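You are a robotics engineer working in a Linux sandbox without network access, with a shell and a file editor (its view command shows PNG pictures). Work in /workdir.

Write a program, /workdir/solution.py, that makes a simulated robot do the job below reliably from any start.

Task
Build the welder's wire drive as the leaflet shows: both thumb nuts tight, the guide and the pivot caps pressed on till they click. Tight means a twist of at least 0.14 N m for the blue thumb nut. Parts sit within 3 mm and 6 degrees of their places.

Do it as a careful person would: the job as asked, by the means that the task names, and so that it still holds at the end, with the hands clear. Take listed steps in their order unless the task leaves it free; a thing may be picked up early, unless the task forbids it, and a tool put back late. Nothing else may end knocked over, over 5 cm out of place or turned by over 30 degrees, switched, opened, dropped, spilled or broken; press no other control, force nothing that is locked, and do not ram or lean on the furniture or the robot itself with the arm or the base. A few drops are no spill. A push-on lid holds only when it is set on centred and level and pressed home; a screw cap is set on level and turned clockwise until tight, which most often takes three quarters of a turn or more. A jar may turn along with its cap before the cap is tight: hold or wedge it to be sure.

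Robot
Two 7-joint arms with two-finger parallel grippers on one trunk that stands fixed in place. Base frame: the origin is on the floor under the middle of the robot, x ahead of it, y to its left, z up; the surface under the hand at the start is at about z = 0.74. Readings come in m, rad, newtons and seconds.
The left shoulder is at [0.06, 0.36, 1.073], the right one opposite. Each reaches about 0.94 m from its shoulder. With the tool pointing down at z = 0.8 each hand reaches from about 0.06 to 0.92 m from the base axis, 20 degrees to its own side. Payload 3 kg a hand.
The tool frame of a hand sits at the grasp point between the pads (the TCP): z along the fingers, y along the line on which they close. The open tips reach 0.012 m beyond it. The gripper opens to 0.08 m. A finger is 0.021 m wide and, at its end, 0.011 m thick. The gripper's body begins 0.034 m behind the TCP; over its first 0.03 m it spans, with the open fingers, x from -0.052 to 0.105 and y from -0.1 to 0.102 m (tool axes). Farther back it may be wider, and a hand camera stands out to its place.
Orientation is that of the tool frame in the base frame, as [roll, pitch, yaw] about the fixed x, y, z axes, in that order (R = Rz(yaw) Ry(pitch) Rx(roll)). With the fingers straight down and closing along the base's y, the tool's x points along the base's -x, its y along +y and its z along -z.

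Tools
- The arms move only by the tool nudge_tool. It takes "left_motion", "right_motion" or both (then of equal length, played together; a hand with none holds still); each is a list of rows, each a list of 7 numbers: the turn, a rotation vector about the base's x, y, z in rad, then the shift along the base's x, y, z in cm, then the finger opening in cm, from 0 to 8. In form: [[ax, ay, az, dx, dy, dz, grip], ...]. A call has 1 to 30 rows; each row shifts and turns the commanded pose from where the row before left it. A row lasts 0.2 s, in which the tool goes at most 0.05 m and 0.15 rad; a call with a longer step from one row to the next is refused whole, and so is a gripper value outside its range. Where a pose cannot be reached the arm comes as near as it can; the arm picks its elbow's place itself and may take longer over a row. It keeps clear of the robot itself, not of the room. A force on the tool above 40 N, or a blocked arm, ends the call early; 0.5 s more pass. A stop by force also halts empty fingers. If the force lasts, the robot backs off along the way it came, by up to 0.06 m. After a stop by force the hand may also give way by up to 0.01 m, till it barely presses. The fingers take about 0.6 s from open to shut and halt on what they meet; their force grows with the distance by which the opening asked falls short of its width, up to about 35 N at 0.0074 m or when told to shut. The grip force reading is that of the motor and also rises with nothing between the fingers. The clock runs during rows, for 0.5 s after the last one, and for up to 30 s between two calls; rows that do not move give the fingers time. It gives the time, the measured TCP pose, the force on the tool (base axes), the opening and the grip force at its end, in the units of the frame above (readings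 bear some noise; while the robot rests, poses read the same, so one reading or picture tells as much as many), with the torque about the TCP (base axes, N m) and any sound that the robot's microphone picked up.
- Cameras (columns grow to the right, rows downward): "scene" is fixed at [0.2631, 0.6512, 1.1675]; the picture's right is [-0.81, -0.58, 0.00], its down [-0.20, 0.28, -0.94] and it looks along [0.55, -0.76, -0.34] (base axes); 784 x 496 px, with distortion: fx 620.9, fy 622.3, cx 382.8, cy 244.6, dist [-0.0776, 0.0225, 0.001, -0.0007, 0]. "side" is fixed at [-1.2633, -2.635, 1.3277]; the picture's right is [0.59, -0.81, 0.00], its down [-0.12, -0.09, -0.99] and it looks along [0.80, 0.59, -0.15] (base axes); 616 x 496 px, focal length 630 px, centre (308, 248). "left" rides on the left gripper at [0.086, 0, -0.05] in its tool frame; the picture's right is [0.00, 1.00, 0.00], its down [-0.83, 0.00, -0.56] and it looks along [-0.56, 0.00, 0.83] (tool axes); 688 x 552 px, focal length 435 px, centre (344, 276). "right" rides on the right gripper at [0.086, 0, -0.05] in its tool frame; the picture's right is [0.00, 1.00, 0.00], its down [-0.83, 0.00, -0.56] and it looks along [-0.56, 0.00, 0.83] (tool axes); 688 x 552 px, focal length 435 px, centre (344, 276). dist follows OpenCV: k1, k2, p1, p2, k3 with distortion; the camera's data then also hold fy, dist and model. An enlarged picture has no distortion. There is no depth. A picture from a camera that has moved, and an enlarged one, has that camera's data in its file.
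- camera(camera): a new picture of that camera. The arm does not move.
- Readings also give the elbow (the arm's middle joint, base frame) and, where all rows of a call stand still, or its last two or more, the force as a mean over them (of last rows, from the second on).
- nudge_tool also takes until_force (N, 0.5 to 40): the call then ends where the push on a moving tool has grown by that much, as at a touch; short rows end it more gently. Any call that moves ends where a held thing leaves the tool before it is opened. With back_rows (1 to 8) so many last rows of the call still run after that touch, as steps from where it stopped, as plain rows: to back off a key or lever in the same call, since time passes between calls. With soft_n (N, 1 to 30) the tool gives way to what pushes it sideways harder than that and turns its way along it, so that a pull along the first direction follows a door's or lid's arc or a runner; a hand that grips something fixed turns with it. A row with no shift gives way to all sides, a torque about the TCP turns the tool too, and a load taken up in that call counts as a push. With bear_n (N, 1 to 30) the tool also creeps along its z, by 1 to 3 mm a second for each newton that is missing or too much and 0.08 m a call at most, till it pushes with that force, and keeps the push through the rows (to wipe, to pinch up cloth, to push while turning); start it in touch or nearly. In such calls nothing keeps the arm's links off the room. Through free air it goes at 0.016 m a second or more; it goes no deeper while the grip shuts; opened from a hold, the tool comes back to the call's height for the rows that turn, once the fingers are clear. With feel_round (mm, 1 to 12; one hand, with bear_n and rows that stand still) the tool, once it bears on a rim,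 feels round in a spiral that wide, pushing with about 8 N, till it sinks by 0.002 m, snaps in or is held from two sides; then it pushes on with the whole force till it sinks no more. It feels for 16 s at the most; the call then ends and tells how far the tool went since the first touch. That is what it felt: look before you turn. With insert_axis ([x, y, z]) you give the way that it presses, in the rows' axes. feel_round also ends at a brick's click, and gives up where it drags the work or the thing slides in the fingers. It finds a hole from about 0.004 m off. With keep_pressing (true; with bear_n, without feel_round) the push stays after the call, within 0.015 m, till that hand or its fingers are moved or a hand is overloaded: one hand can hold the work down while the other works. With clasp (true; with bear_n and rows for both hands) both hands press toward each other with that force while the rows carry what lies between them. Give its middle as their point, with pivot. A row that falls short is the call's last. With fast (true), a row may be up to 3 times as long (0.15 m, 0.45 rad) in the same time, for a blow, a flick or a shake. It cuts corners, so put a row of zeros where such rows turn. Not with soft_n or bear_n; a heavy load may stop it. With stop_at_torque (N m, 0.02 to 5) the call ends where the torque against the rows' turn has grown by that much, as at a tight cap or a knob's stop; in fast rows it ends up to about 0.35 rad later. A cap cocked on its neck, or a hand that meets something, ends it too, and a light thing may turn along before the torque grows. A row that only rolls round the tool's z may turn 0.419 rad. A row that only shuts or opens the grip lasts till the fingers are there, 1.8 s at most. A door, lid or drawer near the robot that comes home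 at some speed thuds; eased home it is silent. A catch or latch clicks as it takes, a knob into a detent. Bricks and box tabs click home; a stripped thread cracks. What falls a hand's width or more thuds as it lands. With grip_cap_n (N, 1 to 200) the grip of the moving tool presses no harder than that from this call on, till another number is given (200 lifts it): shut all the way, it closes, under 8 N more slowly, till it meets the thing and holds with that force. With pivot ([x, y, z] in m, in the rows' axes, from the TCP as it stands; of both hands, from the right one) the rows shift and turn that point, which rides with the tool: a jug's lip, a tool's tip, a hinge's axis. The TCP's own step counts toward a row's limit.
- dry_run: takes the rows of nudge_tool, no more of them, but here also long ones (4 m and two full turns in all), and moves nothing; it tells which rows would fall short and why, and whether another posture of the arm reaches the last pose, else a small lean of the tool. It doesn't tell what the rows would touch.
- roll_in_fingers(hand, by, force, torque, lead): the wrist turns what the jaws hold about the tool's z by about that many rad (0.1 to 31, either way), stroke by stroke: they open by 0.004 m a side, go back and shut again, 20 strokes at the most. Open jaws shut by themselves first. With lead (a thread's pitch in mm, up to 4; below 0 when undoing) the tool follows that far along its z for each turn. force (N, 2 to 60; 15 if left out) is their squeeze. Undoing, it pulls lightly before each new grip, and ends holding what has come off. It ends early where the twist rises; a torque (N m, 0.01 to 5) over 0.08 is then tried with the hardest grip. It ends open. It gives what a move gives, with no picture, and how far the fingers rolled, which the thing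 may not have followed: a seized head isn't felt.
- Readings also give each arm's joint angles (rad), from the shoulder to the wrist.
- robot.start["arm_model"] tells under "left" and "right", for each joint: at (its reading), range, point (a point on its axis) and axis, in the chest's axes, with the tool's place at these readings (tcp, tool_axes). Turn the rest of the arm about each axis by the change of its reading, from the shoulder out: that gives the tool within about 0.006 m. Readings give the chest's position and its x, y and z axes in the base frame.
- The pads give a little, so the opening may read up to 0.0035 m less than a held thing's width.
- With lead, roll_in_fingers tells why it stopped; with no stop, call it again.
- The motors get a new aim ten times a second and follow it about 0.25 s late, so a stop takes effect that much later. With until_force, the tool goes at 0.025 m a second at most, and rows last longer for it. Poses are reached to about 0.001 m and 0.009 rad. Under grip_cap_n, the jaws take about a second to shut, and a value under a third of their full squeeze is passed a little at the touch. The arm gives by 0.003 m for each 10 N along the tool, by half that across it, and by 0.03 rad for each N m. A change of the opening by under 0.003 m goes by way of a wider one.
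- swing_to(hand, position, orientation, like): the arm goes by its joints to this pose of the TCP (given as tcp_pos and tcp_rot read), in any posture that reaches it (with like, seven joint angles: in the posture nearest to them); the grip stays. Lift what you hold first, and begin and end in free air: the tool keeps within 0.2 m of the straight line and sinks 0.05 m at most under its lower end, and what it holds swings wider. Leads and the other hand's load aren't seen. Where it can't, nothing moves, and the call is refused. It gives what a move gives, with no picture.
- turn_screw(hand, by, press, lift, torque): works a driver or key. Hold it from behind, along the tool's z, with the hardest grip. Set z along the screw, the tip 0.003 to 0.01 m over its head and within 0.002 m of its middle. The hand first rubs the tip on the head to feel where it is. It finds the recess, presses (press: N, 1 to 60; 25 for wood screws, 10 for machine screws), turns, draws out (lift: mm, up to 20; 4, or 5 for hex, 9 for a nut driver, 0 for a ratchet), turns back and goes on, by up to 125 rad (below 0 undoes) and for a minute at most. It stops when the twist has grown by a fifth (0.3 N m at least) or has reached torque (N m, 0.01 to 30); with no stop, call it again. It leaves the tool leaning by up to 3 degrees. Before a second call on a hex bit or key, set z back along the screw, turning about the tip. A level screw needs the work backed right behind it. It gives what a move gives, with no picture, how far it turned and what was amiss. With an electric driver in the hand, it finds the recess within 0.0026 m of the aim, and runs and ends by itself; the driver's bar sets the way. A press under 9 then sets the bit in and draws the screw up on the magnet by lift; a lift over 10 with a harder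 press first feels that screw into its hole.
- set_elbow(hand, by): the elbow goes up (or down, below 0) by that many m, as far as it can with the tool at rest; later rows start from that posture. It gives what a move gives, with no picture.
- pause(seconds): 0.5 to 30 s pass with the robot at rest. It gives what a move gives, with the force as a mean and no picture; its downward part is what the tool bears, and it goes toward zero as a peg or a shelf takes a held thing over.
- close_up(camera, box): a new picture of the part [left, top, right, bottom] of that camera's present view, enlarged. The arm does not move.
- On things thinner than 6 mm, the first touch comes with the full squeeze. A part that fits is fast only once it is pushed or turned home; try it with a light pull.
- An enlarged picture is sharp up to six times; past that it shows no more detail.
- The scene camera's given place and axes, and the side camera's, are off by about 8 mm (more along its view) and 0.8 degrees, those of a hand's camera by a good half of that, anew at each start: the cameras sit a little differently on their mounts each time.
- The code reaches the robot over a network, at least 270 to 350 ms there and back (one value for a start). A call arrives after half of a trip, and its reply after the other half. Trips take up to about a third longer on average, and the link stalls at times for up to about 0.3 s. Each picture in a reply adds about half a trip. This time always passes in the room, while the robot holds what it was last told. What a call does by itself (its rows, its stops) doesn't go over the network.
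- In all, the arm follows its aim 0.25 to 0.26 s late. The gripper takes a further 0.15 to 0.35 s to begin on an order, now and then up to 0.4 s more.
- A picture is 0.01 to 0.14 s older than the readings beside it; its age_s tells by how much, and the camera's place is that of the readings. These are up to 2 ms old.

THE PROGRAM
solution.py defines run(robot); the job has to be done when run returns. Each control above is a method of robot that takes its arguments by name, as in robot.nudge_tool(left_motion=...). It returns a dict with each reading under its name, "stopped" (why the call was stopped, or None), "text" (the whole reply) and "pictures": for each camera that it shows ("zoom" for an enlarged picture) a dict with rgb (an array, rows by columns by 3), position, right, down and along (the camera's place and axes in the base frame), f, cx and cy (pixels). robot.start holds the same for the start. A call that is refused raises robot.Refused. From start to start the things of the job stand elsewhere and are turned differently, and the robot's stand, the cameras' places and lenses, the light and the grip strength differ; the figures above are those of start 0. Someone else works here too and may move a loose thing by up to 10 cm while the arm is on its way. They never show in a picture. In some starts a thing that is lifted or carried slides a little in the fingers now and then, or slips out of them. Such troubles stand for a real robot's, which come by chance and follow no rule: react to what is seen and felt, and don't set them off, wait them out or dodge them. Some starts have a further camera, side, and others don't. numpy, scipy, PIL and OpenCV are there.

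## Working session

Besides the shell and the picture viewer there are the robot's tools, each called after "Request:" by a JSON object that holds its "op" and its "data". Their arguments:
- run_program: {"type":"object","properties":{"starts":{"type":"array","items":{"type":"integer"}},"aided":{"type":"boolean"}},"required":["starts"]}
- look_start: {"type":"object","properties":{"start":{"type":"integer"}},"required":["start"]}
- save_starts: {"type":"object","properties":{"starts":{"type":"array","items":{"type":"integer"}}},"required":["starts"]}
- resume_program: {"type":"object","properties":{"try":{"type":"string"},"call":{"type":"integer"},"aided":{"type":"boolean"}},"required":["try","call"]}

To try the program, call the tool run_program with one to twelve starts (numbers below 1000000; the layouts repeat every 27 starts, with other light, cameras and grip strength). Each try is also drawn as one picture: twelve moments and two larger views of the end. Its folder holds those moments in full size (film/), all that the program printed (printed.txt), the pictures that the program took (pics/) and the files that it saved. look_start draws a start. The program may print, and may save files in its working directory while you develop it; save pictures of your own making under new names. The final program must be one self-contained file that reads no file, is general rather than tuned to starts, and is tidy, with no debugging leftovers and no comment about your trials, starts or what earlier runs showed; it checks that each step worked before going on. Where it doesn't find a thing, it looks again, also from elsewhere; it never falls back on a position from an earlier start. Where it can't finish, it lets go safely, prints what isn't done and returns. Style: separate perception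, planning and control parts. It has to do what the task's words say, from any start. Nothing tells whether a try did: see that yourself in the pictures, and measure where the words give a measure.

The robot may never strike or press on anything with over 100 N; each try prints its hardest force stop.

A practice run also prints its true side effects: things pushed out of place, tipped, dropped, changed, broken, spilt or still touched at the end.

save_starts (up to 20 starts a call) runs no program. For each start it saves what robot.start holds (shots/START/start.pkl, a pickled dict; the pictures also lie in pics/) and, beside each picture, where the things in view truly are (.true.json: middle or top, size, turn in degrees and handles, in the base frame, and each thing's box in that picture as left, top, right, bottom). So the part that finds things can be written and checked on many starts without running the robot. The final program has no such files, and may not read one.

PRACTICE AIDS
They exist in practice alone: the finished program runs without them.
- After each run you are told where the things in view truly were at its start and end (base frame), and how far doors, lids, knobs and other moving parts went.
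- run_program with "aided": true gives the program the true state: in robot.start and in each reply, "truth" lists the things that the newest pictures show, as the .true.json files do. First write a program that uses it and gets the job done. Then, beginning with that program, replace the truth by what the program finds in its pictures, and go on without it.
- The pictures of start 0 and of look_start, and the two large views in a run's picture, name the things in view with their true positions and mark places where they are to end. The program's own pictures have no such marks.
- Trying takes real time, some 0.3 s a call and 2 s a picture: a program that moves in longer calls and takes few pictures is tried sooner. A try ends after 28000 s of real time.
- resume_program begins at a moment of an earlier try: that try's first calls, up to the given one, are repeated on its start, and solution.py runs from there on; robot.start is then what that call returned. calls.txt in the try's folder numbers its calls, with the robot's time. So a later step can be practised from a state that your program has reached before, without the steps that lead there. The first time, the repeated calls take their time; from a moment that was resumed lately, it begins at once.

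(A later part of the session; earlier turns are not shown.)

```bash
cd /workdir; cat src/a_model.py
```

```text
"""Builds the welder's wire drive with a two-armed robot.

The file has five parts: the model (sizes of the robot and of the parts), perception,
planning, control, and the job that ties them together. Lengths are in metres.
"""
import re
from contextlib import suppress
from dataclasses import dataclass, field, replace
from functools import cache
from itertools import chain, combinations, islice, permutations, product

import cv2
import numpy as np
from scipy.ndimage import gaussian_filter1d, map_coordinates, maximum_filter1d
from scipy.optimize import least_squares
from scipy.spatial.transform import Rotation

# ======================================================================================
# Model
# ======================================================================================

MM = 0.001
DEG = np.pi / 180
UP, LEVEL = np.array([0.0, 0.0, 1.0]), np.array([1.0, 1.0, 0.0])


def millimetres(*rows):
    return tuple(tuple(value * MM for value in row) for row in rows)


# The robot. Tool axes: z along the fingers, y along the closing line, x toward the camera.
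SHOULDER = {"left": np.array([0.06, 0.36, 1.073]), "right": np.array([0.06, -0.36, 1.073])}
YAW_RANGE = {"left": (-3.648, 2.077), "right": (-2.077, 3.648)}  # from the arm's bearing
ARM_LENGTH, WRIST_OFFSET, WRIST_TO_TCP = 0.719, 0.088, 0.207
FARTHEST_PART = 0.92
TOOL_DOWN = np.diag([-1.0, 1.0, -1.0])
CAMERA_AT = np.array([0.086, 0.0, -0.0504])
CAMERA_ALONG = np.array([-0.5623, 0.0, 0.827])
TIP = 12 * MM
FINGER_HALF_WIDTH = 10.5 * MM
FINGER_PROFILE = millimetres((12, 11), (2, 14), (-8, 17), (-20, 22), (-30, 27))  # (z, thickness)
BODY_PROFILES = (  # half the width along y, and corners (x, z): housing, box behind it, camera, wrist
    (102 * MM, millimetres((-33, -105), (-20, -34), (20, -34), (33, -105))),
    (16 * MM, millimetres((-55, -87), (-55, -46), (-20, -46))),
    (16 * MM, millimetres((30, -90), (74, -65), (98, -48), (114, -72))),
    (45 * MM, millimetres((-46, -140), (-46, -100), (-30, -100))))
FULL_OPEN = 80 * MM
JAW_PLAY = 4.5 * MM
ARM_GIVE = 0.3 * MM  # for each newton along the fingers
TURN_STEP, ROLL_STEP = 0.135, 0.3  # per row: any turn, and a turn about the fingers
LONGEST_TURN, LONGEST_SHIFT = 0.149, 49 * MM  # the most that a row may ask

TABLE_Z = 0.74
BOARD_HEIGHT, BOARD_HALF = 20 * MM, 125 * MM
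PLATE_HEIGHT, PLATE_HALF = 46 * MM, np.array([102, 66]) * MM

# The plate's frame: origin in the middle of its top face, x along its length, y to the motor.
SCREWS = np.array([[-90, -54, 1], [90, -54, 1], [90, 54, 1], [-90, 54, 1]]) * MM
SCREW_RADIUS = 3.5 * MM
THREAD_PITCH = 1 * MM


def rot_z(angle):
    c, s = np.cos(angle), np.sin(angle)
    return np.array([[c, -s, 0.0], [s, c, 0.0], [0.0, 0.0, 1.0]])


def rot_y(angle):
    c, s = np.cos(angle), np.sin(angle)
    return np.array([[c, 0.0, s], [0.0, 1.0, 0.0], [-s, 0.0, c]])


def wrap(angle, period=2 * np.pi):
    return (angle + period / 2) % period - period / 2


def norm(vector):
    return np.linalg.norm(vector, axis=-1)


def grid_round(centre, radius, step):
    ticks = np.arange(-radius, radius + step, step)
    offsets = np.stack(np.meshgrid(ticks, ticks, [0.0]), axis=-1).reshape(-1, 3)
    return centre + offsets[norm(offsets) <= radius]


@dataclass
class Pose:
    """Place and turn about the vertical of a thing that stands upright."""
    pos: np.ndarray
    yaw: float = 0.0

    def place(self, local):
        return self.pos + np.asarray(local) @ rot_z(self.yaw).T

    def local(self, points):
        return (np.asarray(points) - self.pos) @ rot_z(self.yaw)

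    def raised(self, height):
        return replace(self, pos=self.pos + height * UP)


@dataclass
class ToolPose(Pose):
    """Pose of a hand. At yaw 0 its camera is on the robot's side; a positive lean
    swings the fingertips away from the camera, about the closing line."""
    lean: float = 0.0

    @property
    def axes(self):
        return rot_z(self.yaw) @ rot_y(-self.lean) @ TOOL_DOWN

    def shifted(self, shift):
        return replace(self, pos=self.pos + shift)

    def at_least(self, z):
        return self.raised(max(0.0, z - self.pos[2]))

    def blend(self, other, share):
        return ToolPose(self.pos + share * (other.pos - self.pos),
                        self.yaw + share * (other.yaw - self.yaw),
                        self.lean + share * (other.lean - self.lean))


@dataclass(frozen=True)
class Grip:
    """A way to hold a part: the jaws' width, the height of the fingertips over its foot,
    the middle between the pads on its x axis (and `aside` of it), and the closing line's angle to
    its y axis (None: any). Jaws on `flat` faces square the part up, so they may come down `askew`.
    In a `rough` grip the part may turn any way as the jaws close."""
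    width: float
    tips: float
    offset: float = 0.0
    angle: float | None = None
    flat: bool = False
    askew: float = 0.0
    aside: float = 0.0
    rough: bool = False

    @property
    def middle(self):
        return np.array([self.offset, self.aside, 0.0])

    @property
    def opening(self):
        span = (self.width + 2 * FINGER_HALF_WIDTH * abs(np.sin(self.askew))) / np.cos(self.askew)
        return min(span + 2 * JAW_PLAY, FULL_OPEN)


@dataclass(frozen=True)
class Solid:
    """An upright piece of a part, in mm: a rectangle round a point of the part's x axis, grown by a radius.
    `rims` tells how many times the edges of its ends count in a picture."""
    radius: float
    low: float
    high: float
    x: float = 0.0
    half: tuple = (0.0, 0.0)
    rims: int = 1

    def farthest(self, ways):
        """The points of its cross-section that lie farthest along these level ways."""
        return [self.x, 0] + np.sign(ways) * self.half + self.radius * ways / np.maximum(norm(ways), 1e-9)[..., None]

    def extent(self, way):
        return self.farthest(way[:2]) @ way[:2] + max(self.low * way[2], self.high * way[2])

    def encloses(self, points):
        beyond = np.abs(points[..., :2] - [self.x, 0]) - self.half
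        gap = norm(np.maximum(beyond, 0)) + np.minimum(beyond.max(axis=-1), 0) - self.radius
        return np.maximum(gap, np.maximum(self.low - points[..., 2], points[..., 2] - self.high)) < -0.25


@dataclass(frozen=True, eq=False)
class Fall:
    """How a part of some kind lies when it has fallen over: its axes and its foot in a level frame
    under its middle, whose x axis points to the side that has to go up, by `turn_up`, to tip it back."""
    kind: "Kind"
    axes: np.ndarray
    foot: np.ndarray
    turn_up: float

    @property
    def upside_down(self):
        return self.axes[2, 2] < -0.99

    def place(self, local):
        return self.foot + np.asarray(local) @ self.axes.T


@dataclass(frozen=True, eq=False)
class Kind:
    """A kind of part. Its frame has the origin at the foot of its bore. `bulk` lists upright
    cylinders (x, y, radius, top) that cover it; `period` is the turn after which it looks
    the same (0: it is round). Each way of lying after a `fall` counts as a kind of its own."""
    name: str
    height: float
    bulk: tuple
    grips: tuple
    period: float = 0.0
    fall: Fall | None = None

    @property
    def standing(self):
        return self.fall.kind if self.fall else self

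    @property
    def middle(self):
        """Its middle, on its foot."""
        x, y, radius, _ = np.array(self.bulk).T
        return np.array([(x - radius).min() + (x + radius).max(), (y - radius).min() + (y + radius).max(), 0]) / 2

    @property
    def radius(self):
        bulk = np.array(self.bulk)
        return (norm(bulk[:, :2] - self.middle[:2]) + bulk[:, 2]).max()


GEAR = Kind("black roll gear", 16 * MM, millimetres((0, 0, 24, 10), (0, 0, 10, 16)),
            (Grip(47.5 * MM, 2.5 * MM), Grip(20 * MM, 11.5 * MM)))
PINION = Kind("brass pinion", 21 * MM, millimetres((0, 0, 18, 10), (0, 0, 9, 21)), (Grip(18 * MM, 12.5 * MM),))
GUIDE = Kind("white wire guide", 28 * MM, millimetres((0, 0, 10.5, 28)),
             (Grip(15 * MM, 16 * MM, 0, 0.0, True), Grip(12 * MM, 21.5 * MM, 0, 90 * DEG, True)), np.pi)
ROLL = Kind("silver feed roll", 12 * MM, millimetres((0, 0, 18, 12)), (Grip(36 * MM, 2 * MM), Grip(36 * MM, 7 * MM)))
NUT = Kind("blue thumb nut", 20 * MM, millimetres((0, 0, 13, 20)), (Grip(26 * MM, 12 * MM),))
ARM = Kind("red pressure arm", 24 * MM,
           millimetres((0, 0, 10, 24), (15, 0, 9, 24), (25, 0, 9, 24), (35, 0, 9, 24), (45, 0, 8, 26), (45, 0, 13, 12)),
           (Grip(20 * MM, 12 * MM, 0, 0.0), Grip(63 * MM, 13.5 * MM, 21.5 * MM, 90 * DEG),
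            *(Grip(15 * MM, 13.5 * MM, 33 * MM, 0.0, True, askew * DEG) for askew in (0, -15, 15, -30, 30))), 2 * np.pi)
CAP = Kind("yellow pivot cap", 14 * MM, millimetres((0, 0, 9, 14)), (Grip(18 * MM, 5 * MM), Grip(18 * MM, 9 * MM)))
SNAPPING = (GUIDE, CAP)
FASTENED = (*SNAPPING, NUT)


SOLIDS = {  # a bore or a groove counts as a solid within the others
    GEAR: (Solid(23.5, 0, 10, rims=0), Solid(19.3, 0, 10), Solid(9.8, 10, 16), Solid(5.3, 0, 16)),
    PINION: (Solid(17.5, 0, 10, rims=0), Solid(13.3, 0, 10), Solid(8.9, 10, 21), Solid(4.3, 0, 21)),
    GUIDE: (Solid(0, 0.2, 9.9, half=(5.8, 7.3)), Solid(0, 11.1, 27.8, half=(5.8, 7.3)),
            Solid(0, 14.2, 17.8, half=(10.3, 1.8)), Solid(0, 0.2, 9, half=(3.2, 4.6), rims=3)),
    ROLL: (Solid(17.8, 0, 12), Solid(5.6, 0, 12)),
    NUT: (Solid(12.6, 8, 19.7), Solid(8.9, 0, 8), Solid(3.3, 0, 4, rims=3)),
    ARM: (Solid(9.8, 0, 24), Solid(4.2, 0, 24), Solid(7.4, 13, 23, 22.5, (22.5, 0)),
          Solid(12.7, 0, 12, 45), Solid(3.8, 23, 26, 45)),
    CAP: (Solid(8.9, 0, 13.6), Solid(8.9, 8.4, 9.6), Solid(4.2, 0, 9, rims=2)),
}


def extent(kind, way):
    """How far a part reaches from its origin along this way."""
    if kind.fall:
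        return kind.fall.foot @ way + extent(kind.standing, way @ kind.fall.axes)
    return max(solid.extent(way) for solid in SOLIDS[kind]) * MM


def fallen_kind(kind, spin, tilt, turn_up, *pinches, period=2 * np.pi):
    """A part that is turned about its own axis and then tilted, in degrees. Each pinch gives the jaws' width,
    the part's point (x, z) between them and their shifts along the level x, in mm, and their angle."""
    axes = Rotation.from_euler("zy", (spin, tilt), degrees=True).as_matrix()
    high, low = (np.array([extent(kind, sign * way) for way in axes]) for sign in (1, -1))
    foot, height = np.r_[(low - high)[:2] / 2, low[2]], high[2] + low[2]
    balls = [(foot + axes @ [x, y, z], radius) for x, y, radius, top in kind.bulk
             for z in (min(radius, top / 2), max(top - radius, top / 2))]
    bulk = tuple((x, y, radius, min(z + radius, height)) for (x, y, z), radius in balls)
    grips = []
    for width, point, shifts, angle in pinches:
        x, y, z = foot + axes @ np.insert(point, 1, 0) * MM
        grips += [Grip(width * MM, max(2.5 * MM, z - 8 * MM), x + shift * MM, angle and angle * DEG, aside=y)
                  for shift in shifts]
    return Kind(f"fallen {kind.name}", height, bulk, tuple(grips), period, Fall(kind, axes, foot, turn_up * DEG))


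def fallen_round(kind, tilt, turn_up):
    """A round part is taken across its widest piece; one that lies nearly level, from any side."""
    solid, level = SOLIDS[kind][0], not 20 < tilt < 160
    waist = 2 * kind.bulk[0][2] / MM, (0, (solid.low + solid.high) / 2)
    pinches = [(*waist, (0,), None)] * level + [(*waist, (3, 7, 10), 0)] * (tilt < 180)
    return fallen_kind(kind, 0, tilt, turn_up, *pinches, period=2 * np.pi * (tilt < 180))


END_TO_END = (30, (0, 14), (0,), 90)
BOSS, ROLLER = (20, (0, 12), (0,), 0), (26, (45, 6), (0,), 0)
FALLEN = (
    *(fallen_kind(GUIDE, spin, tilt, turn_up, (width, (0, 14), (shift,), 0), END_TO_END)
      for spin, tilt, turn_up, width, shift in ((0, 73.5, 66, 15, 11), (0, 112, 40, 15, 8), (90, 90, 76, 12, 18),
                                                (38, 90, 76, 18, 18), (-38, 90, 76, 18, 18))),
    fallen_kind(GUIDE, 0, 180, 75, (15, (0, 7), (0,), 0), period=np.pi),
    *(fallen_kind(ARM, sign * spin, tilt, turn_up, (63, (21.5, 18), (9,), 0), (span, (0, 12), (0,), 90))
      for sign in (-1, 1) for spin, tilt, turn_up, span in ((86.2, 90, 66, 25), (92.7, 112, 35, 28))),
    fallen_kind(ARM, 90, 180, 75, (68, (24, 4), (0,), 0), (20, (0, 6), (0,), 90)),
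    *(fallen_kind(ARM, spin, tilt, 0, BOSS, ROLLER) for spin in (0, 180) for tilt in (13, 19, 25, 155)),
    *(fallen_round(kind, tilt, 0) for kind in (GEAR, PINION, ROLL) for tilt in range(17, 60, 10)),
    *(fallen_round(*way) for way in ((GEAR, 90, 55), (GEAR, 180, 88), (PINION, 90, 60), (PINION, 129, 80),
                                     (PINION, 180, 70), (ROLL, 90, 55), (NUT, 65, 50), (NUT, 77, 60), (NUT, 90, 72),
                                     (NUT, 180, 72), (CAP, 90, 65), (CAP, 180, 70))))
SHAFT_GRIP = Grip(10 * MM, 9 * MM)


@dataclass(frozen=True)
class Seat:
    """Where a part belongs in the plate's frame, and the height of the pin that it goes on."""
    kind: Kind
    x: float
    y: float
    z: float
    pin_top: float
    yaw: float = 0.0

    @property
    def pin_length(self):
        return self.pin_top - self.z

    def on(self, plate):
        return Pose(plate.place([self.x, self.y, self.z]), plate.yaw + self.yaw)

    def __str__(self):
        return f"{self.kind.name} at ({self.x / MM:.0f}, {self.y / MM:.0f}) mm on the plate"


def seat_of(kind, x, y, z, pin_top, yaw=0.0):
    return Seat(kind, x * MM, y * MM, z * MM, pin_top * MM, yaw * DEG)


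SEATED, ENGAGED = 2.5 * MM, 4 * MM  # the most height over a seat, the least depth on a pin

# The leaflet's steps, in their order. An arm is aimed midway between its roll and its stop pin.
SEATS = (
    seat_of(GEAR, -30, -8, 0, 34), seat_of(GEAR, 30, -8, 0, 34),
    seat_of(PINION, 0, -32, 0, 18),
    seat_of(GUIDE, 0, 11, 6, 15),
    seat_of(ROLL, -30, -8, 16, 34), seat_of(ROLL, 30, -8, 16, 34),
    seat_of(NUT, -30, -8, 28, 34), seat_of(NUT, 30, -8, 28, 34),
    seat_of(ARM, -75, 24.5, 16, 49, 0.8), seat_of(ARM, 75, 24.5, 16, 49, 179.2),
    seat_of(CAP, -75, 24.5, 40, 49), seat_of(CAP, 75, 24.5, 40, 49),
)


def frame_bulk(half_x, half_y, radius, step):
    """Cylinders along the sides of a rectangle, in mm."""
    xs, ys = (np.linspace(-half, half, int(2 * half / step) + 2) for half in (half_x, half_y))
    return [(x, y, radius, 0) for x, y in product(xs, ys) if abs(x) == half_x or abs(y) == half_y]


# What stands on the bare plate, and the plate itself with its motor, as (x, y, radius, top).
PLATE_PINS = millimetres((-30, -8, 5, 34), (30, -8, 5, 34), (0, -32, 4, 18), (-75, 24.5, 4, 49), (75, 24.5, 4, 49),
                         (-50, 36.5, 3, 38), (50, 36.5, 3, 38))
PLATE_BOSSES = millimetres((-75, 24.5, 10, 16), (75, 24.5, 10, 16))
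PLATE_BULK = PLATE_PINS + PLATE_BOSSES + millimetres(
    (0, 11, 8, 15), (40, 80, 24, -4), (40, 102, 26, -4), (28, 118, 12, -4), (53, 118, 12, -4),
    *((sign * x, *rest) for sign in (-1, 1)
      for x, *rest in ((94, 4, 4.5, 28), (94, 12, 4.5, 28), (89, 8, 2.5, 24.5), (100.5, 8, 2.5, 24.5))),
    *((x, y, 24, 0) for x in np.linspace(-78, 78, 7) for y in np.linspace(-42, 42, 4)), *frame_bulk(97, 61, 6, 7))
BOARD_BULK = millimetres((0, 0, 120, 0), *frame_bulk(117.5, 117.5, 9, 13), *frame_bulk(100, 100, 22, 34))


def placed_bulk(bulk, pose):
    """Cylinders of a thing as rows of (x, y, top, radius) in the base frame."""
    bulk = np.array(bulk)
    return np.column_stack([pose.place(bulk[:, [0, 1, 3]]), bulk[:, 2]])


def gap_between(one, other):
    """The least level gap between two sets of placed cylinders."""
    return (norm(one[:, None, :2] - other[:, :2]) - one[:, None, 3] - other[:, 3]).min(initial=1.0)


@dataclass(eq=False)
class Part:
    kind: Kind
    pose: Pose

    @property
    def bulk(self):
        return placed_bulk(self.kind.bulk, self.pose)

    @property
    def centre(self):
        return self.pose.place(self.kind.middle + self.kind.height / 2 * UP)

    def is_among(self, others, within=12 * MM):
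        """Whether it may be one of the others, seen in a different way."""
        return any(self.kind.standing is other.kind.standing and norm(self.centre - other.centre) < within
                   for other in others)


@dataclass
class Hold:
    """How a part sits in a hand: its pose in the hand's level frame, and the hand's pose when it took it."""
    kind: Kind
    grip: Grip
    within: Pose
    taken_at: ToolPose

    @classmethod
    def of(cls, part, grip, tool):
        """The hold that comes about when the jaws close on a standing part and centre it."""
        middle = tool.local(part.pose.place(grip.middle)) * [1, 0, 1]
        yaw = part.pose.yaw - tool.yaw
        if grip.flat:
            yaw -= wrap(yaw + grip.angle, np.pi)
        return cls(part.kind, grip, Pose(middle - rot_z(yaw) @ grip.middle, yaw), tool)

    def part_at(self, tool):
        return Pose(tool.place(self.within.pos), tool.yaw + self.within.yaw)

    def tool_at(self, pose, yaw):
        """The hand's pose that brings the part there, at a yaw near this one."""
        if self.kind.period:
            yaw += wrap(pose.yaw - self.within.yaw - yaw, self.kind.period)
        return ToolPose(pose.pos - rot_z(yaw) @ self.within.pos, yaw, self.taken_at.lean)


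@dataclass
class Bench:
    """What is known of the things on the table."""
    plate: Pose
    board: Pose | None = None
    loose: list = field(default_factory=list)
    fitted: list = field(default_factory=list)
    failed_picks: list = field(default_factory=list)
    overlooked: list = field(default_factory=list)

    @property
    def table_z(self):
        return self.plate.pos[2] - PLATE_HEIGHT

    @property
    def far_edge(self):
        return self.corners()[:, 0].max()

    def corners(self):
        signs = np.array([[1, 1, 0], [1, -1, 0], [-1, -1, 0], [-1, 1, 0]])
        return np.concatenate([self.plate.place(signs * np.r_[PLATE_HALF, 0]), self.board.place(signs * BOARD_HALF)])

    def spots(self, step, margin):
        """Places on the board, on the plate and on the table between them."""
        hull = cv2.convexHull(np.float32(self.corners()[:, :2]))
        spots = grid_round(self.corners().mean(axis=0), 0.3, step)
        return self.on_surface(spots[[cv2.pointPolygonTest(hull, (x, y), True) > margin for x, y, _ in spots]])

    def to_board_edge(self, points):
        return np.abs(BOARD_HALF - np.abs(self.board.local(points)[..., :2]).max(axis=-1))

    def on_surface(self, points):
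        """The points, set down on the plate, the board or the table."""
        on_plate = (np.abs(self.plate.local(points)[..., :2]) < PLATE_HALF).all(axis=-1)
        on_board = (np.abs(self.board.local(points)[..., :2]) < BOARD_HALF).all(axis=-1)
        z = np.select([on_plate, on_board], [self.plate.pos[2], self.board.pos[2]], self.table_z)
        return np.concatenate([points[..., :2], z[..., None]], axis=-1)

    def places(self):
        """All the places round the work at which a hand could take a part."""
        places = self.on_surface(grid_round(self.corners().mean(axis=0), 0.48, 1.2 * MM))
        distance = np.minimum(*(norm(places[:, :2] - shoulder[:2]) for shoulder in SHOULDER.values()))
        return places[(distance < FARTHEST_PART) & (places[:, 0] < self.far_edge + 50 * MM)]

    def levels_at(self, point):
        """About the heights at which a part may rest near this point, on the ground or on other things."""
        obstacles, low = self.obstacles(), self.on_surface(grid_round(point, 35 * MM, 5 * MM))[:, 2].min()
        high = obstacles[norm(obstacles[:, :2] - point[:2]) < obstacles[:, 3] + 20 * MM, 2].max(initial=low)
        return np.arange(low, high + 10 * MM, 20 * MM)

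    def fitted_parts(self):
        return [Part(seat.kind, seat.on(self.plate)) for seat in self.fitted]

    def obstacles(self, but=None):
        parts = [part.bulk for part in self.fitted_parts() + self.loose if part is not but]
        return np.concatenate([placed_bulk(PLATE_BULK, self.plate), placed_bulk(BOARD_BULK, self.board), *parts])

    def has_room_for(self, part):
        """Whether the part's centre is clear of all known things; a pin may go through it."""
        things, centre = self.obstacles()[len(PLATE_PINS):], part.centre
        return not ((norm(things[:, :2] - centre[:2]) < things[:, 3] + 3 * MM) & (things[:, 2] > centre[2])).any()

    def way_out(self, part):
        """The shift that takes a part on the table out from under the plate's rim, if it reaches there."""
        plate = placed_bulk(PLATE_BULK, self.plate)
        away = min((part.centre - plate[:, :3]) * LEVEL, key=norm)
        lack = (2 * MM - gap_between(part.bulk, plate)) * (part.centre[2] < self.plate.pos[2] - 10 * MM)
        return max(lack, 0.0) * away / max(norm(away), MM)

    def failures_at(self, pose):
        """How often a hand has failed to take a part in about this pose; at another lean, that counts half."""
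        return sum(1.0 if abs(pose.lean - other.lean) < 6 * DEG else 0.5 for other in self.failed_picks
                   if norm(pose.pos - other.pos) < 12 * MM and abs(wrap(pose.yaw - other.yaw, np.pi)) < 25 * DEG)

    def is_on_pin(self, part):
        return part.pose.pos[2] > self.plate.pos[2] + 3 * MM

    def on_level(self, point):
        """The point, set at the height of the table, the board or the plate if it is close to one of these."""
        offset = min((z - point[2] for z in (self.table_z, self.board.pos[2], self.plate.pos[2])), key=abs)
        return point + offset * UP if abs(offset) < 5.5 * MM else point

    def may_be_missing(self, part):
        return part.kind.standing in self.missing() and not part.is_among(self.loose + self.fitted_parts())

    def unfitted(self):
        return [seat.kind for seat in SEATS if seat not in self.fitted]

    def missing(self):
        """The kinds of the parts that are neither fitted nor known to be somewhere."""
        kinds = self.unfitted()
        for part in self.loose:
            kinds.remove(part.kind.standing)
        return kinds
```

```bash
cd /workdir; cat tools/t_fail.py; cat tools/dev.py; cat tools/drops.py; cat tools/drops2.py; cat src/d_control.py
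```

```text
from t_old import *
K={fmt(k):k for k in LOOKS}
for f in sorted(glob.glob(f'runs/{sys.argv[1]}_*/notes.txt')):
    L=open(f).read().splitlines(); run=f.split('/')[1]; b0=bench_of(dict(run=run)); fitted=[]
    for i,l in enumerate(L):
        if l.startswith('PLAN') and l.split()[2]=='None':
            kind=l.split()[1]; ex=[j for j in range(i) if L[j].startswith('EXAMINED') and ' is '+kind in L[j]]
            if not ex: continue
            j=ex[-1]; k=K[L[j].split(' is ')[1].split()[0]]; pos=np.array(re.findall(r'\[([^]]*)\]',L[j])[-1].split(),float)*MM
            if not L[j-1].startswith('identify'): continue
            part=Part(k,Pose(pos,float(L[j-1].split()[-1])*DEG))
            n=sum(x.startswith('SEEN') and 'None' not in x for x in L[:i])
            seat=[s for s in SEATS if s.kind is k.standing][0]
            bench=Bench(b0.plate,b0.board,[part],[s for s in SEATS[:SEATS.index(seat)]])
            t=time.time(); p=plan_next_move('left',bench,seat,[part]); r=plan_rescue(bench,[part])
            print(run[-3:],fmt(k),np.round(bench.plate.local(part.centre)/MM),'out',np.round(bench.way_out(part)/MM),'| next',p and fmt(p)[:52],'| rescue',r and fmt(r)[:58],f'{time.time()-t:.0f}s',flush=True)


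import pickle, os, time, sys
np.set_printoptions(precision=2,suppress=True,linewidth=250)
NOTES=open('notes.txt','w') if not os.environ.get('NO_NOTES') else None
VERBOSE=[False]
def fmt(a):
    if isinstance(a,Kind): return a.name.split()[-1]+(f'F{round(np.arccos(np.clip(a.fall.axes[2,2],-1,1))/DEG)}'+('s%d'%round(np.arctan2(a.fall.axes[1,0],a.fall.axes[1,1])/DEG) if abs(a.fall.axes[1,1]-1)>1e-3 else '') if a.fall else '')
    if isinstance(a,(float,np.floating)): return f'{a:.2f}'
    if isinstance(a,Transfer): return f'{a.side} cost {a.cost:.1f} w{a.grip.width*1000:.0f} askew {a.grip.askew/DEG:.0f} seat {a.to_seat} lean {a.pick.lean/DEG:.0f} yaw {a.pick.yaw/DEG:.0f}->{a.place.yaw/DEG:.0f} at {np.round(a.pick.pos*1000)} to {np.round((a.target or a.place).pos*1000)} {fmt(a.part.kind) if a.part.kind.fall else str()} {str() if a.target else a.place.lean/DEG}'
    if isinstance(a,Bench): return f'board {np.round(a.board.pos*1000)} n={len(a.loose)} missing {[fmt(k) for k in a.missing()]} '+' '.join(f'{fmt(p.kind)}{np.round(p.pose.pos*1000)}' for p in a.loose)
    if isinstance(a,Hand):
        r=a.reply; ks=[l[:260] for l in r['text'].split('\n') if not l.startswith(('left_','right_','chest','time_s','left joints','right joints'))]
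        return f"{a.side[0]} t{r.get('time_s')} p{np.round(a.pos*1000,1)} y{a.pose.yaw/DEG:.0f} F{a.reading('contact_force')} M{a.reading('moment')} o{a.opening*1000:.1f} g{a.reading('grasp_force')} "+' '.join(ks)
    return str(a)
def note(*a):
    s=' '.join(map(fmt,a))
    if NOTES: NOTES.write(s+'\n'); NOTES.flush()
    if VERBOSE[0]: print(s)
def true_parts(truth):
    out=[]
    for t in truth:
        for k in LOOKS:
            if k.name==t['name']:
                p=Pose(np.array([*t['centre'][:2],t['foot_top_z'][0]]),t['yaw']*DEG)
                if k is ARM: p=Pose(p.place([-0.024,0,0]),p.yaw)
                out.append(Part(k,p))
    return out
def true_plate(truth):
    t=[t for t in truth if t['name']=='drive plate'][0]
    p=Pose(np.array([*t['centre'][:2],0.786]),t['yaw']*DEG); return Pose(p.place([0,-0.028,0]),p.yaw)
def true_bench(th):
    tb=[t for t in th if 'board' in t['name']][0]
    return Bench(true_plate(th),Pose(np.array([*tb['centre'][:2],0.76]),tb['yaw']*DEG),true_parts(th))
_dev=Hand.developed; NPIC=[0]
def _developed(self,reply,name):
    NPIC[0]+=1; note('pic',NPIC[0],self.side,*[l for l in reply['text'].splitlines() if l.startswith('heard')]); return _dev(self,reply,name)
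Hand.developed=_developed
# dev only: the hand opens by itself at a random point of a carry, to exercise the recovery
_carry=Job.carry; RNG=[None]; DROPPED={}; DROP_P=0.75
def _dropping_carry(self,hand,goal):
    if RNG[0] is None: RNG[0]=np.random.default_rng(int(self.bench.plate.pos[0]*1e6))
    rng=RNG[0]; key=len(self.bench.fitted)+100*len(GONE); hold=hand.hold
    to_seat=hold.part_at(goal).pos[2]>self.bench.plate.pos[2]-2*MM
    if DROPPED.get(key,0)>=DROPS_EACH or not to_seat or hold.kind.fall or goal is hold.taken_at: return _carry(self,hand,goal)
    DROPPED[key]=DROPPED.get(key,0)+1
    if rng.random()>DROP_P: return _carry(self,hand,goal)
    path=plan_carry(hand.side,self.bench,hold,hand.pose,goal)
    rows=hand.rows_through([(path[0],15*MM)]+[(p,25*MM) for p in path[1:]])[:28]
    pos=hand.aim_pos+np.cumsum([r[1] for r in rows],axis=0)
    k=int(rng.integers(1,len(rows)))
    if DROP_MODE=='edge':
        out=np.abs(self.bench.board.local(pos)[:,:2]).max(axis=1)>BOARD_HALF
        k=max(0,int(out.argmax())-1-int(rng.integers(0,2)))
    rows=(rows+STILL*4)[:k+4][:30]
    motion=[[*map(float,t),*map(float,100*s),float(100*(hold.grip.opening if i>=k else 0))] for i,(t,s) in enumerate(rows)]
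    hand.reply=self.robot.nudge_tool(**{f'{hand.side}_motion':motion}); hand.opening_asked=hold.grip.opening
    hand.aim_pos,hand.aim_axes=hand.pos,hand.axes; hand.hold=None
    note('DROPTEST',hold.kind,pos[min(k+1,len(pos)-1)]/MM,'pic',NPIC[0])
    raise Setback('let fall')
Job.carry=_dropping_carry
DROP_MODE='any'
import builtins
def print(*a):
    if not str(a[0]).startswith(('Setback','Not done')): builtins.print(*a)
GONE=set()
Bench.unfitted=lambda self:[s.kind for s in SEATS if s not in self.fitted and s not in GONE]
def _build_all(self):
    bench=self.bench
    for seat in SEATS:
        if any((seat.x,seat.y)==(g.x,g.y) for g in GONE): continue
        try: self.build(seat); self.mind_pop()
        except Setback as s:
            print('FAIL',seat,'pic',NPIC[0],[fmt(p.kind) for p in bench.loose if p.kind.standing is seat.kind]); note('FAIL',seat,bench)
            with suppress(Setback): self.empty_hands()
            GONE.add(seat)
            mine=sorted([p for p in bench.loose if p.kind.standing is seat.kind],key=lambda p:p.pose.pos[1])
            while len(mine)>bench.unfitted().count(seat.kind): bench.loose.remove(mine.pop())
Job.build_all=_build_all
DROP_P=0.9
DROPS_EACH=2; MOST_TRIES=20; MOST_DEAD_ENDS=0


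# ======================================================================================
# Control
# ======================================================================================

STILL = [(np.zeros(3), np.zeros(3))]


class Setback(Exception):
    """A step went wrong in a way that a new look and a new try may mend."""


class Hand:
    """One arm with its gripper and camera."""

    def __init__(self, robot, side):
        self.robot, self.side = robot, side
        self.mount, self.bias = np.zeros(6), np.zeros(3)
        self.reply = robot.start
        self.hold = self.last_seen = self.last_sound = self.popped_at = None
        self.opening_asked = FULL_OPEN
        self.aim_pos, self.aim_axes = self.pos, self.axes

    # ---- readings

    def reading(self, name):
        return self.reply[f"{self.side}_{name}"]

    @property
    def pos(self):
        return self.reading("tcp_pos") + self.bias

    @property
    def axes(self):
        return Rotation.from_euler("xyz", self.reading("tcp_rot")).as_matrix()

    @property
    def opening(self):
        return self.reading("opening")

    @property
    def pose(self):
        axes, middle = self.axes, yaw_limits(self.side, self.pos).mean()
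        return ToolPose(self.pos, middle + wrap(np.arctan2(-axes[0, 1], axes[1, 1]) - middle), np.arcsin(-axes[2, 0]))

    @property
    def clicked(self):
        return self.last_sound in ("snap", "click")

    def holds(self, grip):
        return (7 * MM if grip.rough else grip.width - 4 * MM) < self.opening < grip.width + 2 * MM

    def listen(self, reply):
        """Notes the last sound of a catch, and where the hand was when a part that it doesn't hold popped off."""
        heard = " ".join(line for line in reply["text"].splitlines() if line.startswith("heard"))
        for sound in re.findall("snap|click|pop", heard):
            self.last_sound = sound
            if sound == "pop" and not (self.hold and self.hold.kind in SNAPPING):
                self.popped_at = self.pos

    # ---- moves

    def play(self, rows, **options):
        """Runs rows of (turn, shift), keeps track of the arm's aim, and gives the reason of a stop."""
        motion = [np.r_[turn, 100 * shift, 100 * self.opening_asked].tolist() for turn, shift in rows]
        try:
            self.reply = self.robot.nudge_tool(**{f"{self.side}_motion": motion}, **options)
        except self.robot.Refused as refusal:
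            raise Setback(f"a move of the {self.side} hand was refused: {refusal}") from refusal
        self.listen(self.reply)
        for turn, shift in rows:
            self.aim_pos = self.aim_pos + shift
            self.aim_axes = Rotation.from_rotvec(turn).as_matrix() @ self.aim_axes
        lag = Rotation.from_matrix(self.axes @ self.aim_axes.T).as_rotvec()
        note("play", self, options, (self.pos - self.aim_pos) / MM)
        yielded = self.reply["stopped"] or {"bear_n", "soft_n"} & set(options) or norm(self.pos - self.aim_pos) > 8 * MM
        self.aim_pos = self.aim_pos + (1.0 if yielded else 0.3) * (self.pos - self.aim_pos)
        self.aim_axes = Rotation.from_rotvec((1.0 if yielded else 0.5) * lag).as_matrix() @ self.aim_axes
        return self.reply["stopped"]

    def run_rows(self, rows, **options):
        for first in range(0, len(rows), 30):
            if self.play(rows[first:first + 30], **options):
                return self.reply["stopped"]
        return None

    def rows_through(self, legs):
        """Rows through the legs of a path, each a (pose, longest step)."""
        rows, start = [], replace(self.pose, pos=self.aim_pos)
        pos, axes = self.aim_pos, self.aim_axes
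        for goal, step in legs:
            turn = np.hypot(goal.yaw - start.yaw, goal.lean - start.lean)
            count = int(max(np.ceil(norm(goal.pos - start.pos) / step), np.ceil(turn / TURN_STEP - 1e-6)))
            for k in range(1, count + 1):
                pose = within_reach(self.side, start.blend(goal, k / count), 2 * MM)
                spin, shift = Rotation.from_matrix(pose.axes @ axes.T).as_rotvec(), pose.pos - pos
                pieces = int(max(norm(spin) / LONGEST_TURN, norm(shift) / LONGEST_SHIFT)) + 1
                rows += [(spin / pieces, shift / pieces)] * pieces
                pos, axes = pose.pos, pose.axes
            start = goal
        return rows

    def follow(self, legs, settle=0, **options):
        """Goes along a path; gives the reason if it was stopped on the way."""
        return self.run_rows(self.rows_through(legs) + STILL * settle, **options)

    def go_along(self, legs):
        """Goes through free air and comes to rest."""
        stop = self.follow(legs, settle=2)
        if stop:
            raise Setback(f"the {self.side} hand was stopped on its way: {stop}")

    def travel(self, goal, height, opening=None):
        """Rises to the height, goes across and comes down to the goal."""
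        legs = [(goal.at_least(height), 38 * MM)] + [(goal, 38 * MM)] * int(goal.pos[2] < height)
        if self.pose.lean < LEANS.min() - DEG:
            legs.insert(0, (replace(self.pose.at_least(height), lean=0.0), 20 * MM))
        if self.pos[2] < height - 8 * MM:
            legs.insert(0, (self.pose.at_least(height), 20 * MM))
        if opening is not None:
            self.opening_asked = opening
        self.go_along(legs)

    def lower(self, goal, force, slow):
        """Comes straight down on the goal, the last stretch slowly; tells whether it met something."""
        line = goal.at_least(self.aim_pos[2] - 2 * MM)
        return bool(self.follow([(line, 5 * MM), (goal.raised(min(slow, line.pos[2] - goal.pos[2])), 5 * MM),
                                 (goal, 1.6 * MM)], until_force=force))

    def work_down(self, goal, swing, force):
        """Presses on toward the goal, while it turns to and fro by this angle."""
        heights = np.arange(self.aim_pos[2] - goal.pos[2], 0, -1.6 * MM)[1:]
        legs = [(replace(goal.raised(height), yaw=goal.yaw + swing * (-1) ** k), 2 * MM)
                for k, height in enumerate(heights)]
        self.follow([*legs, (goal, 2 * MM)], until_force=force)

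    def lift(self, height, force):
        """Goes straight up, gently; tells whether something held it back."""
        return bool(self.follow([(replace(self.pose, pos=self.aim_pos + height * UP), 4 * MM)], until_force=force))

    def twist(self, angle, lead, settle=0, **options):
        """Turns about the vertical and rises by the lead for each turn; gives the reason of a stop."""
        upright = abs(self.pose.lean) < 2 * DEG
        count = int(np.ceil(abs(angle) / (ROLL_STEP if upright else TURN_STEP)))
        rows = [(angle / count * (-self.axes[:, 2] if upright else UP), angle / count * lead / (2 * np.pi) * UP)]
        return self.run_rows(rows * count + STILL * settle, **options)

    def set_opening(self, opening):
        self.opening_asked = opening
        self.play(STILL)

    def ease_off(self):
        """Takes the push off what the hand bears on, so that it won't sink when it lets go."""
        push = self.reading("contact_force")[2]
        if push > 2:
            self.play([(np.zeros(3), ARM_GIVE * push * UP)])

    # ---- pictures

    def developed(self, reply, name):
        """The view in a reply. The camera's place in it also corrects the readings of the hand's place."""
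        self.listen(reply)
        picture = reply["pictures"][name]
        change = picture["position"] - self.axes @ CAMERA_AT - self.pos
        self.bias, self.aim_pos = self.bias + change, self.aim_pos + change
        return View(picture, self.mount)

    def look(self):
        return self.developed(self.robot.camera(camera=self.side), self.side)

    def zoom(self, point, radius):
        """An enlarged picture of a ball round this point."""
        whole = self.robot.start["pictures"][self.side]
        size = np.array(whole["rgb"].shape[1::-1])
        camera = np.column_stack([[0, 1, 0], np.cross(CAMERA_ALONG, [0, 1, 0]), CAMERA_ALONG])
        q = (self.axes.T @ (point - self.pos) - CAMERA_AT) @ camera - self.mount[:3]
        middle = np.array([whole["cx"], whole["cy"]]) + whole["f"] * q[:2] / q[2]
        part = size * np.clip(2 * whole["f"] * radius * norm(q) / q[2] ** 2 / size[1], 1 / 6, 0.95)
        corner = np.clip(middle - part / 2, 0, size - part)
        box = [int(round(v)) for v in (*corner, *(corner + part))]
        return self.developed(self.robot.close_up(camera=self.side, box=box), "zoom")

    def zoom_on(self, kind, pose, margin):
        return self.zoom(pose.place(kind.middle + 0.8 * kind.height * UP), kind.radius + margin)
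```

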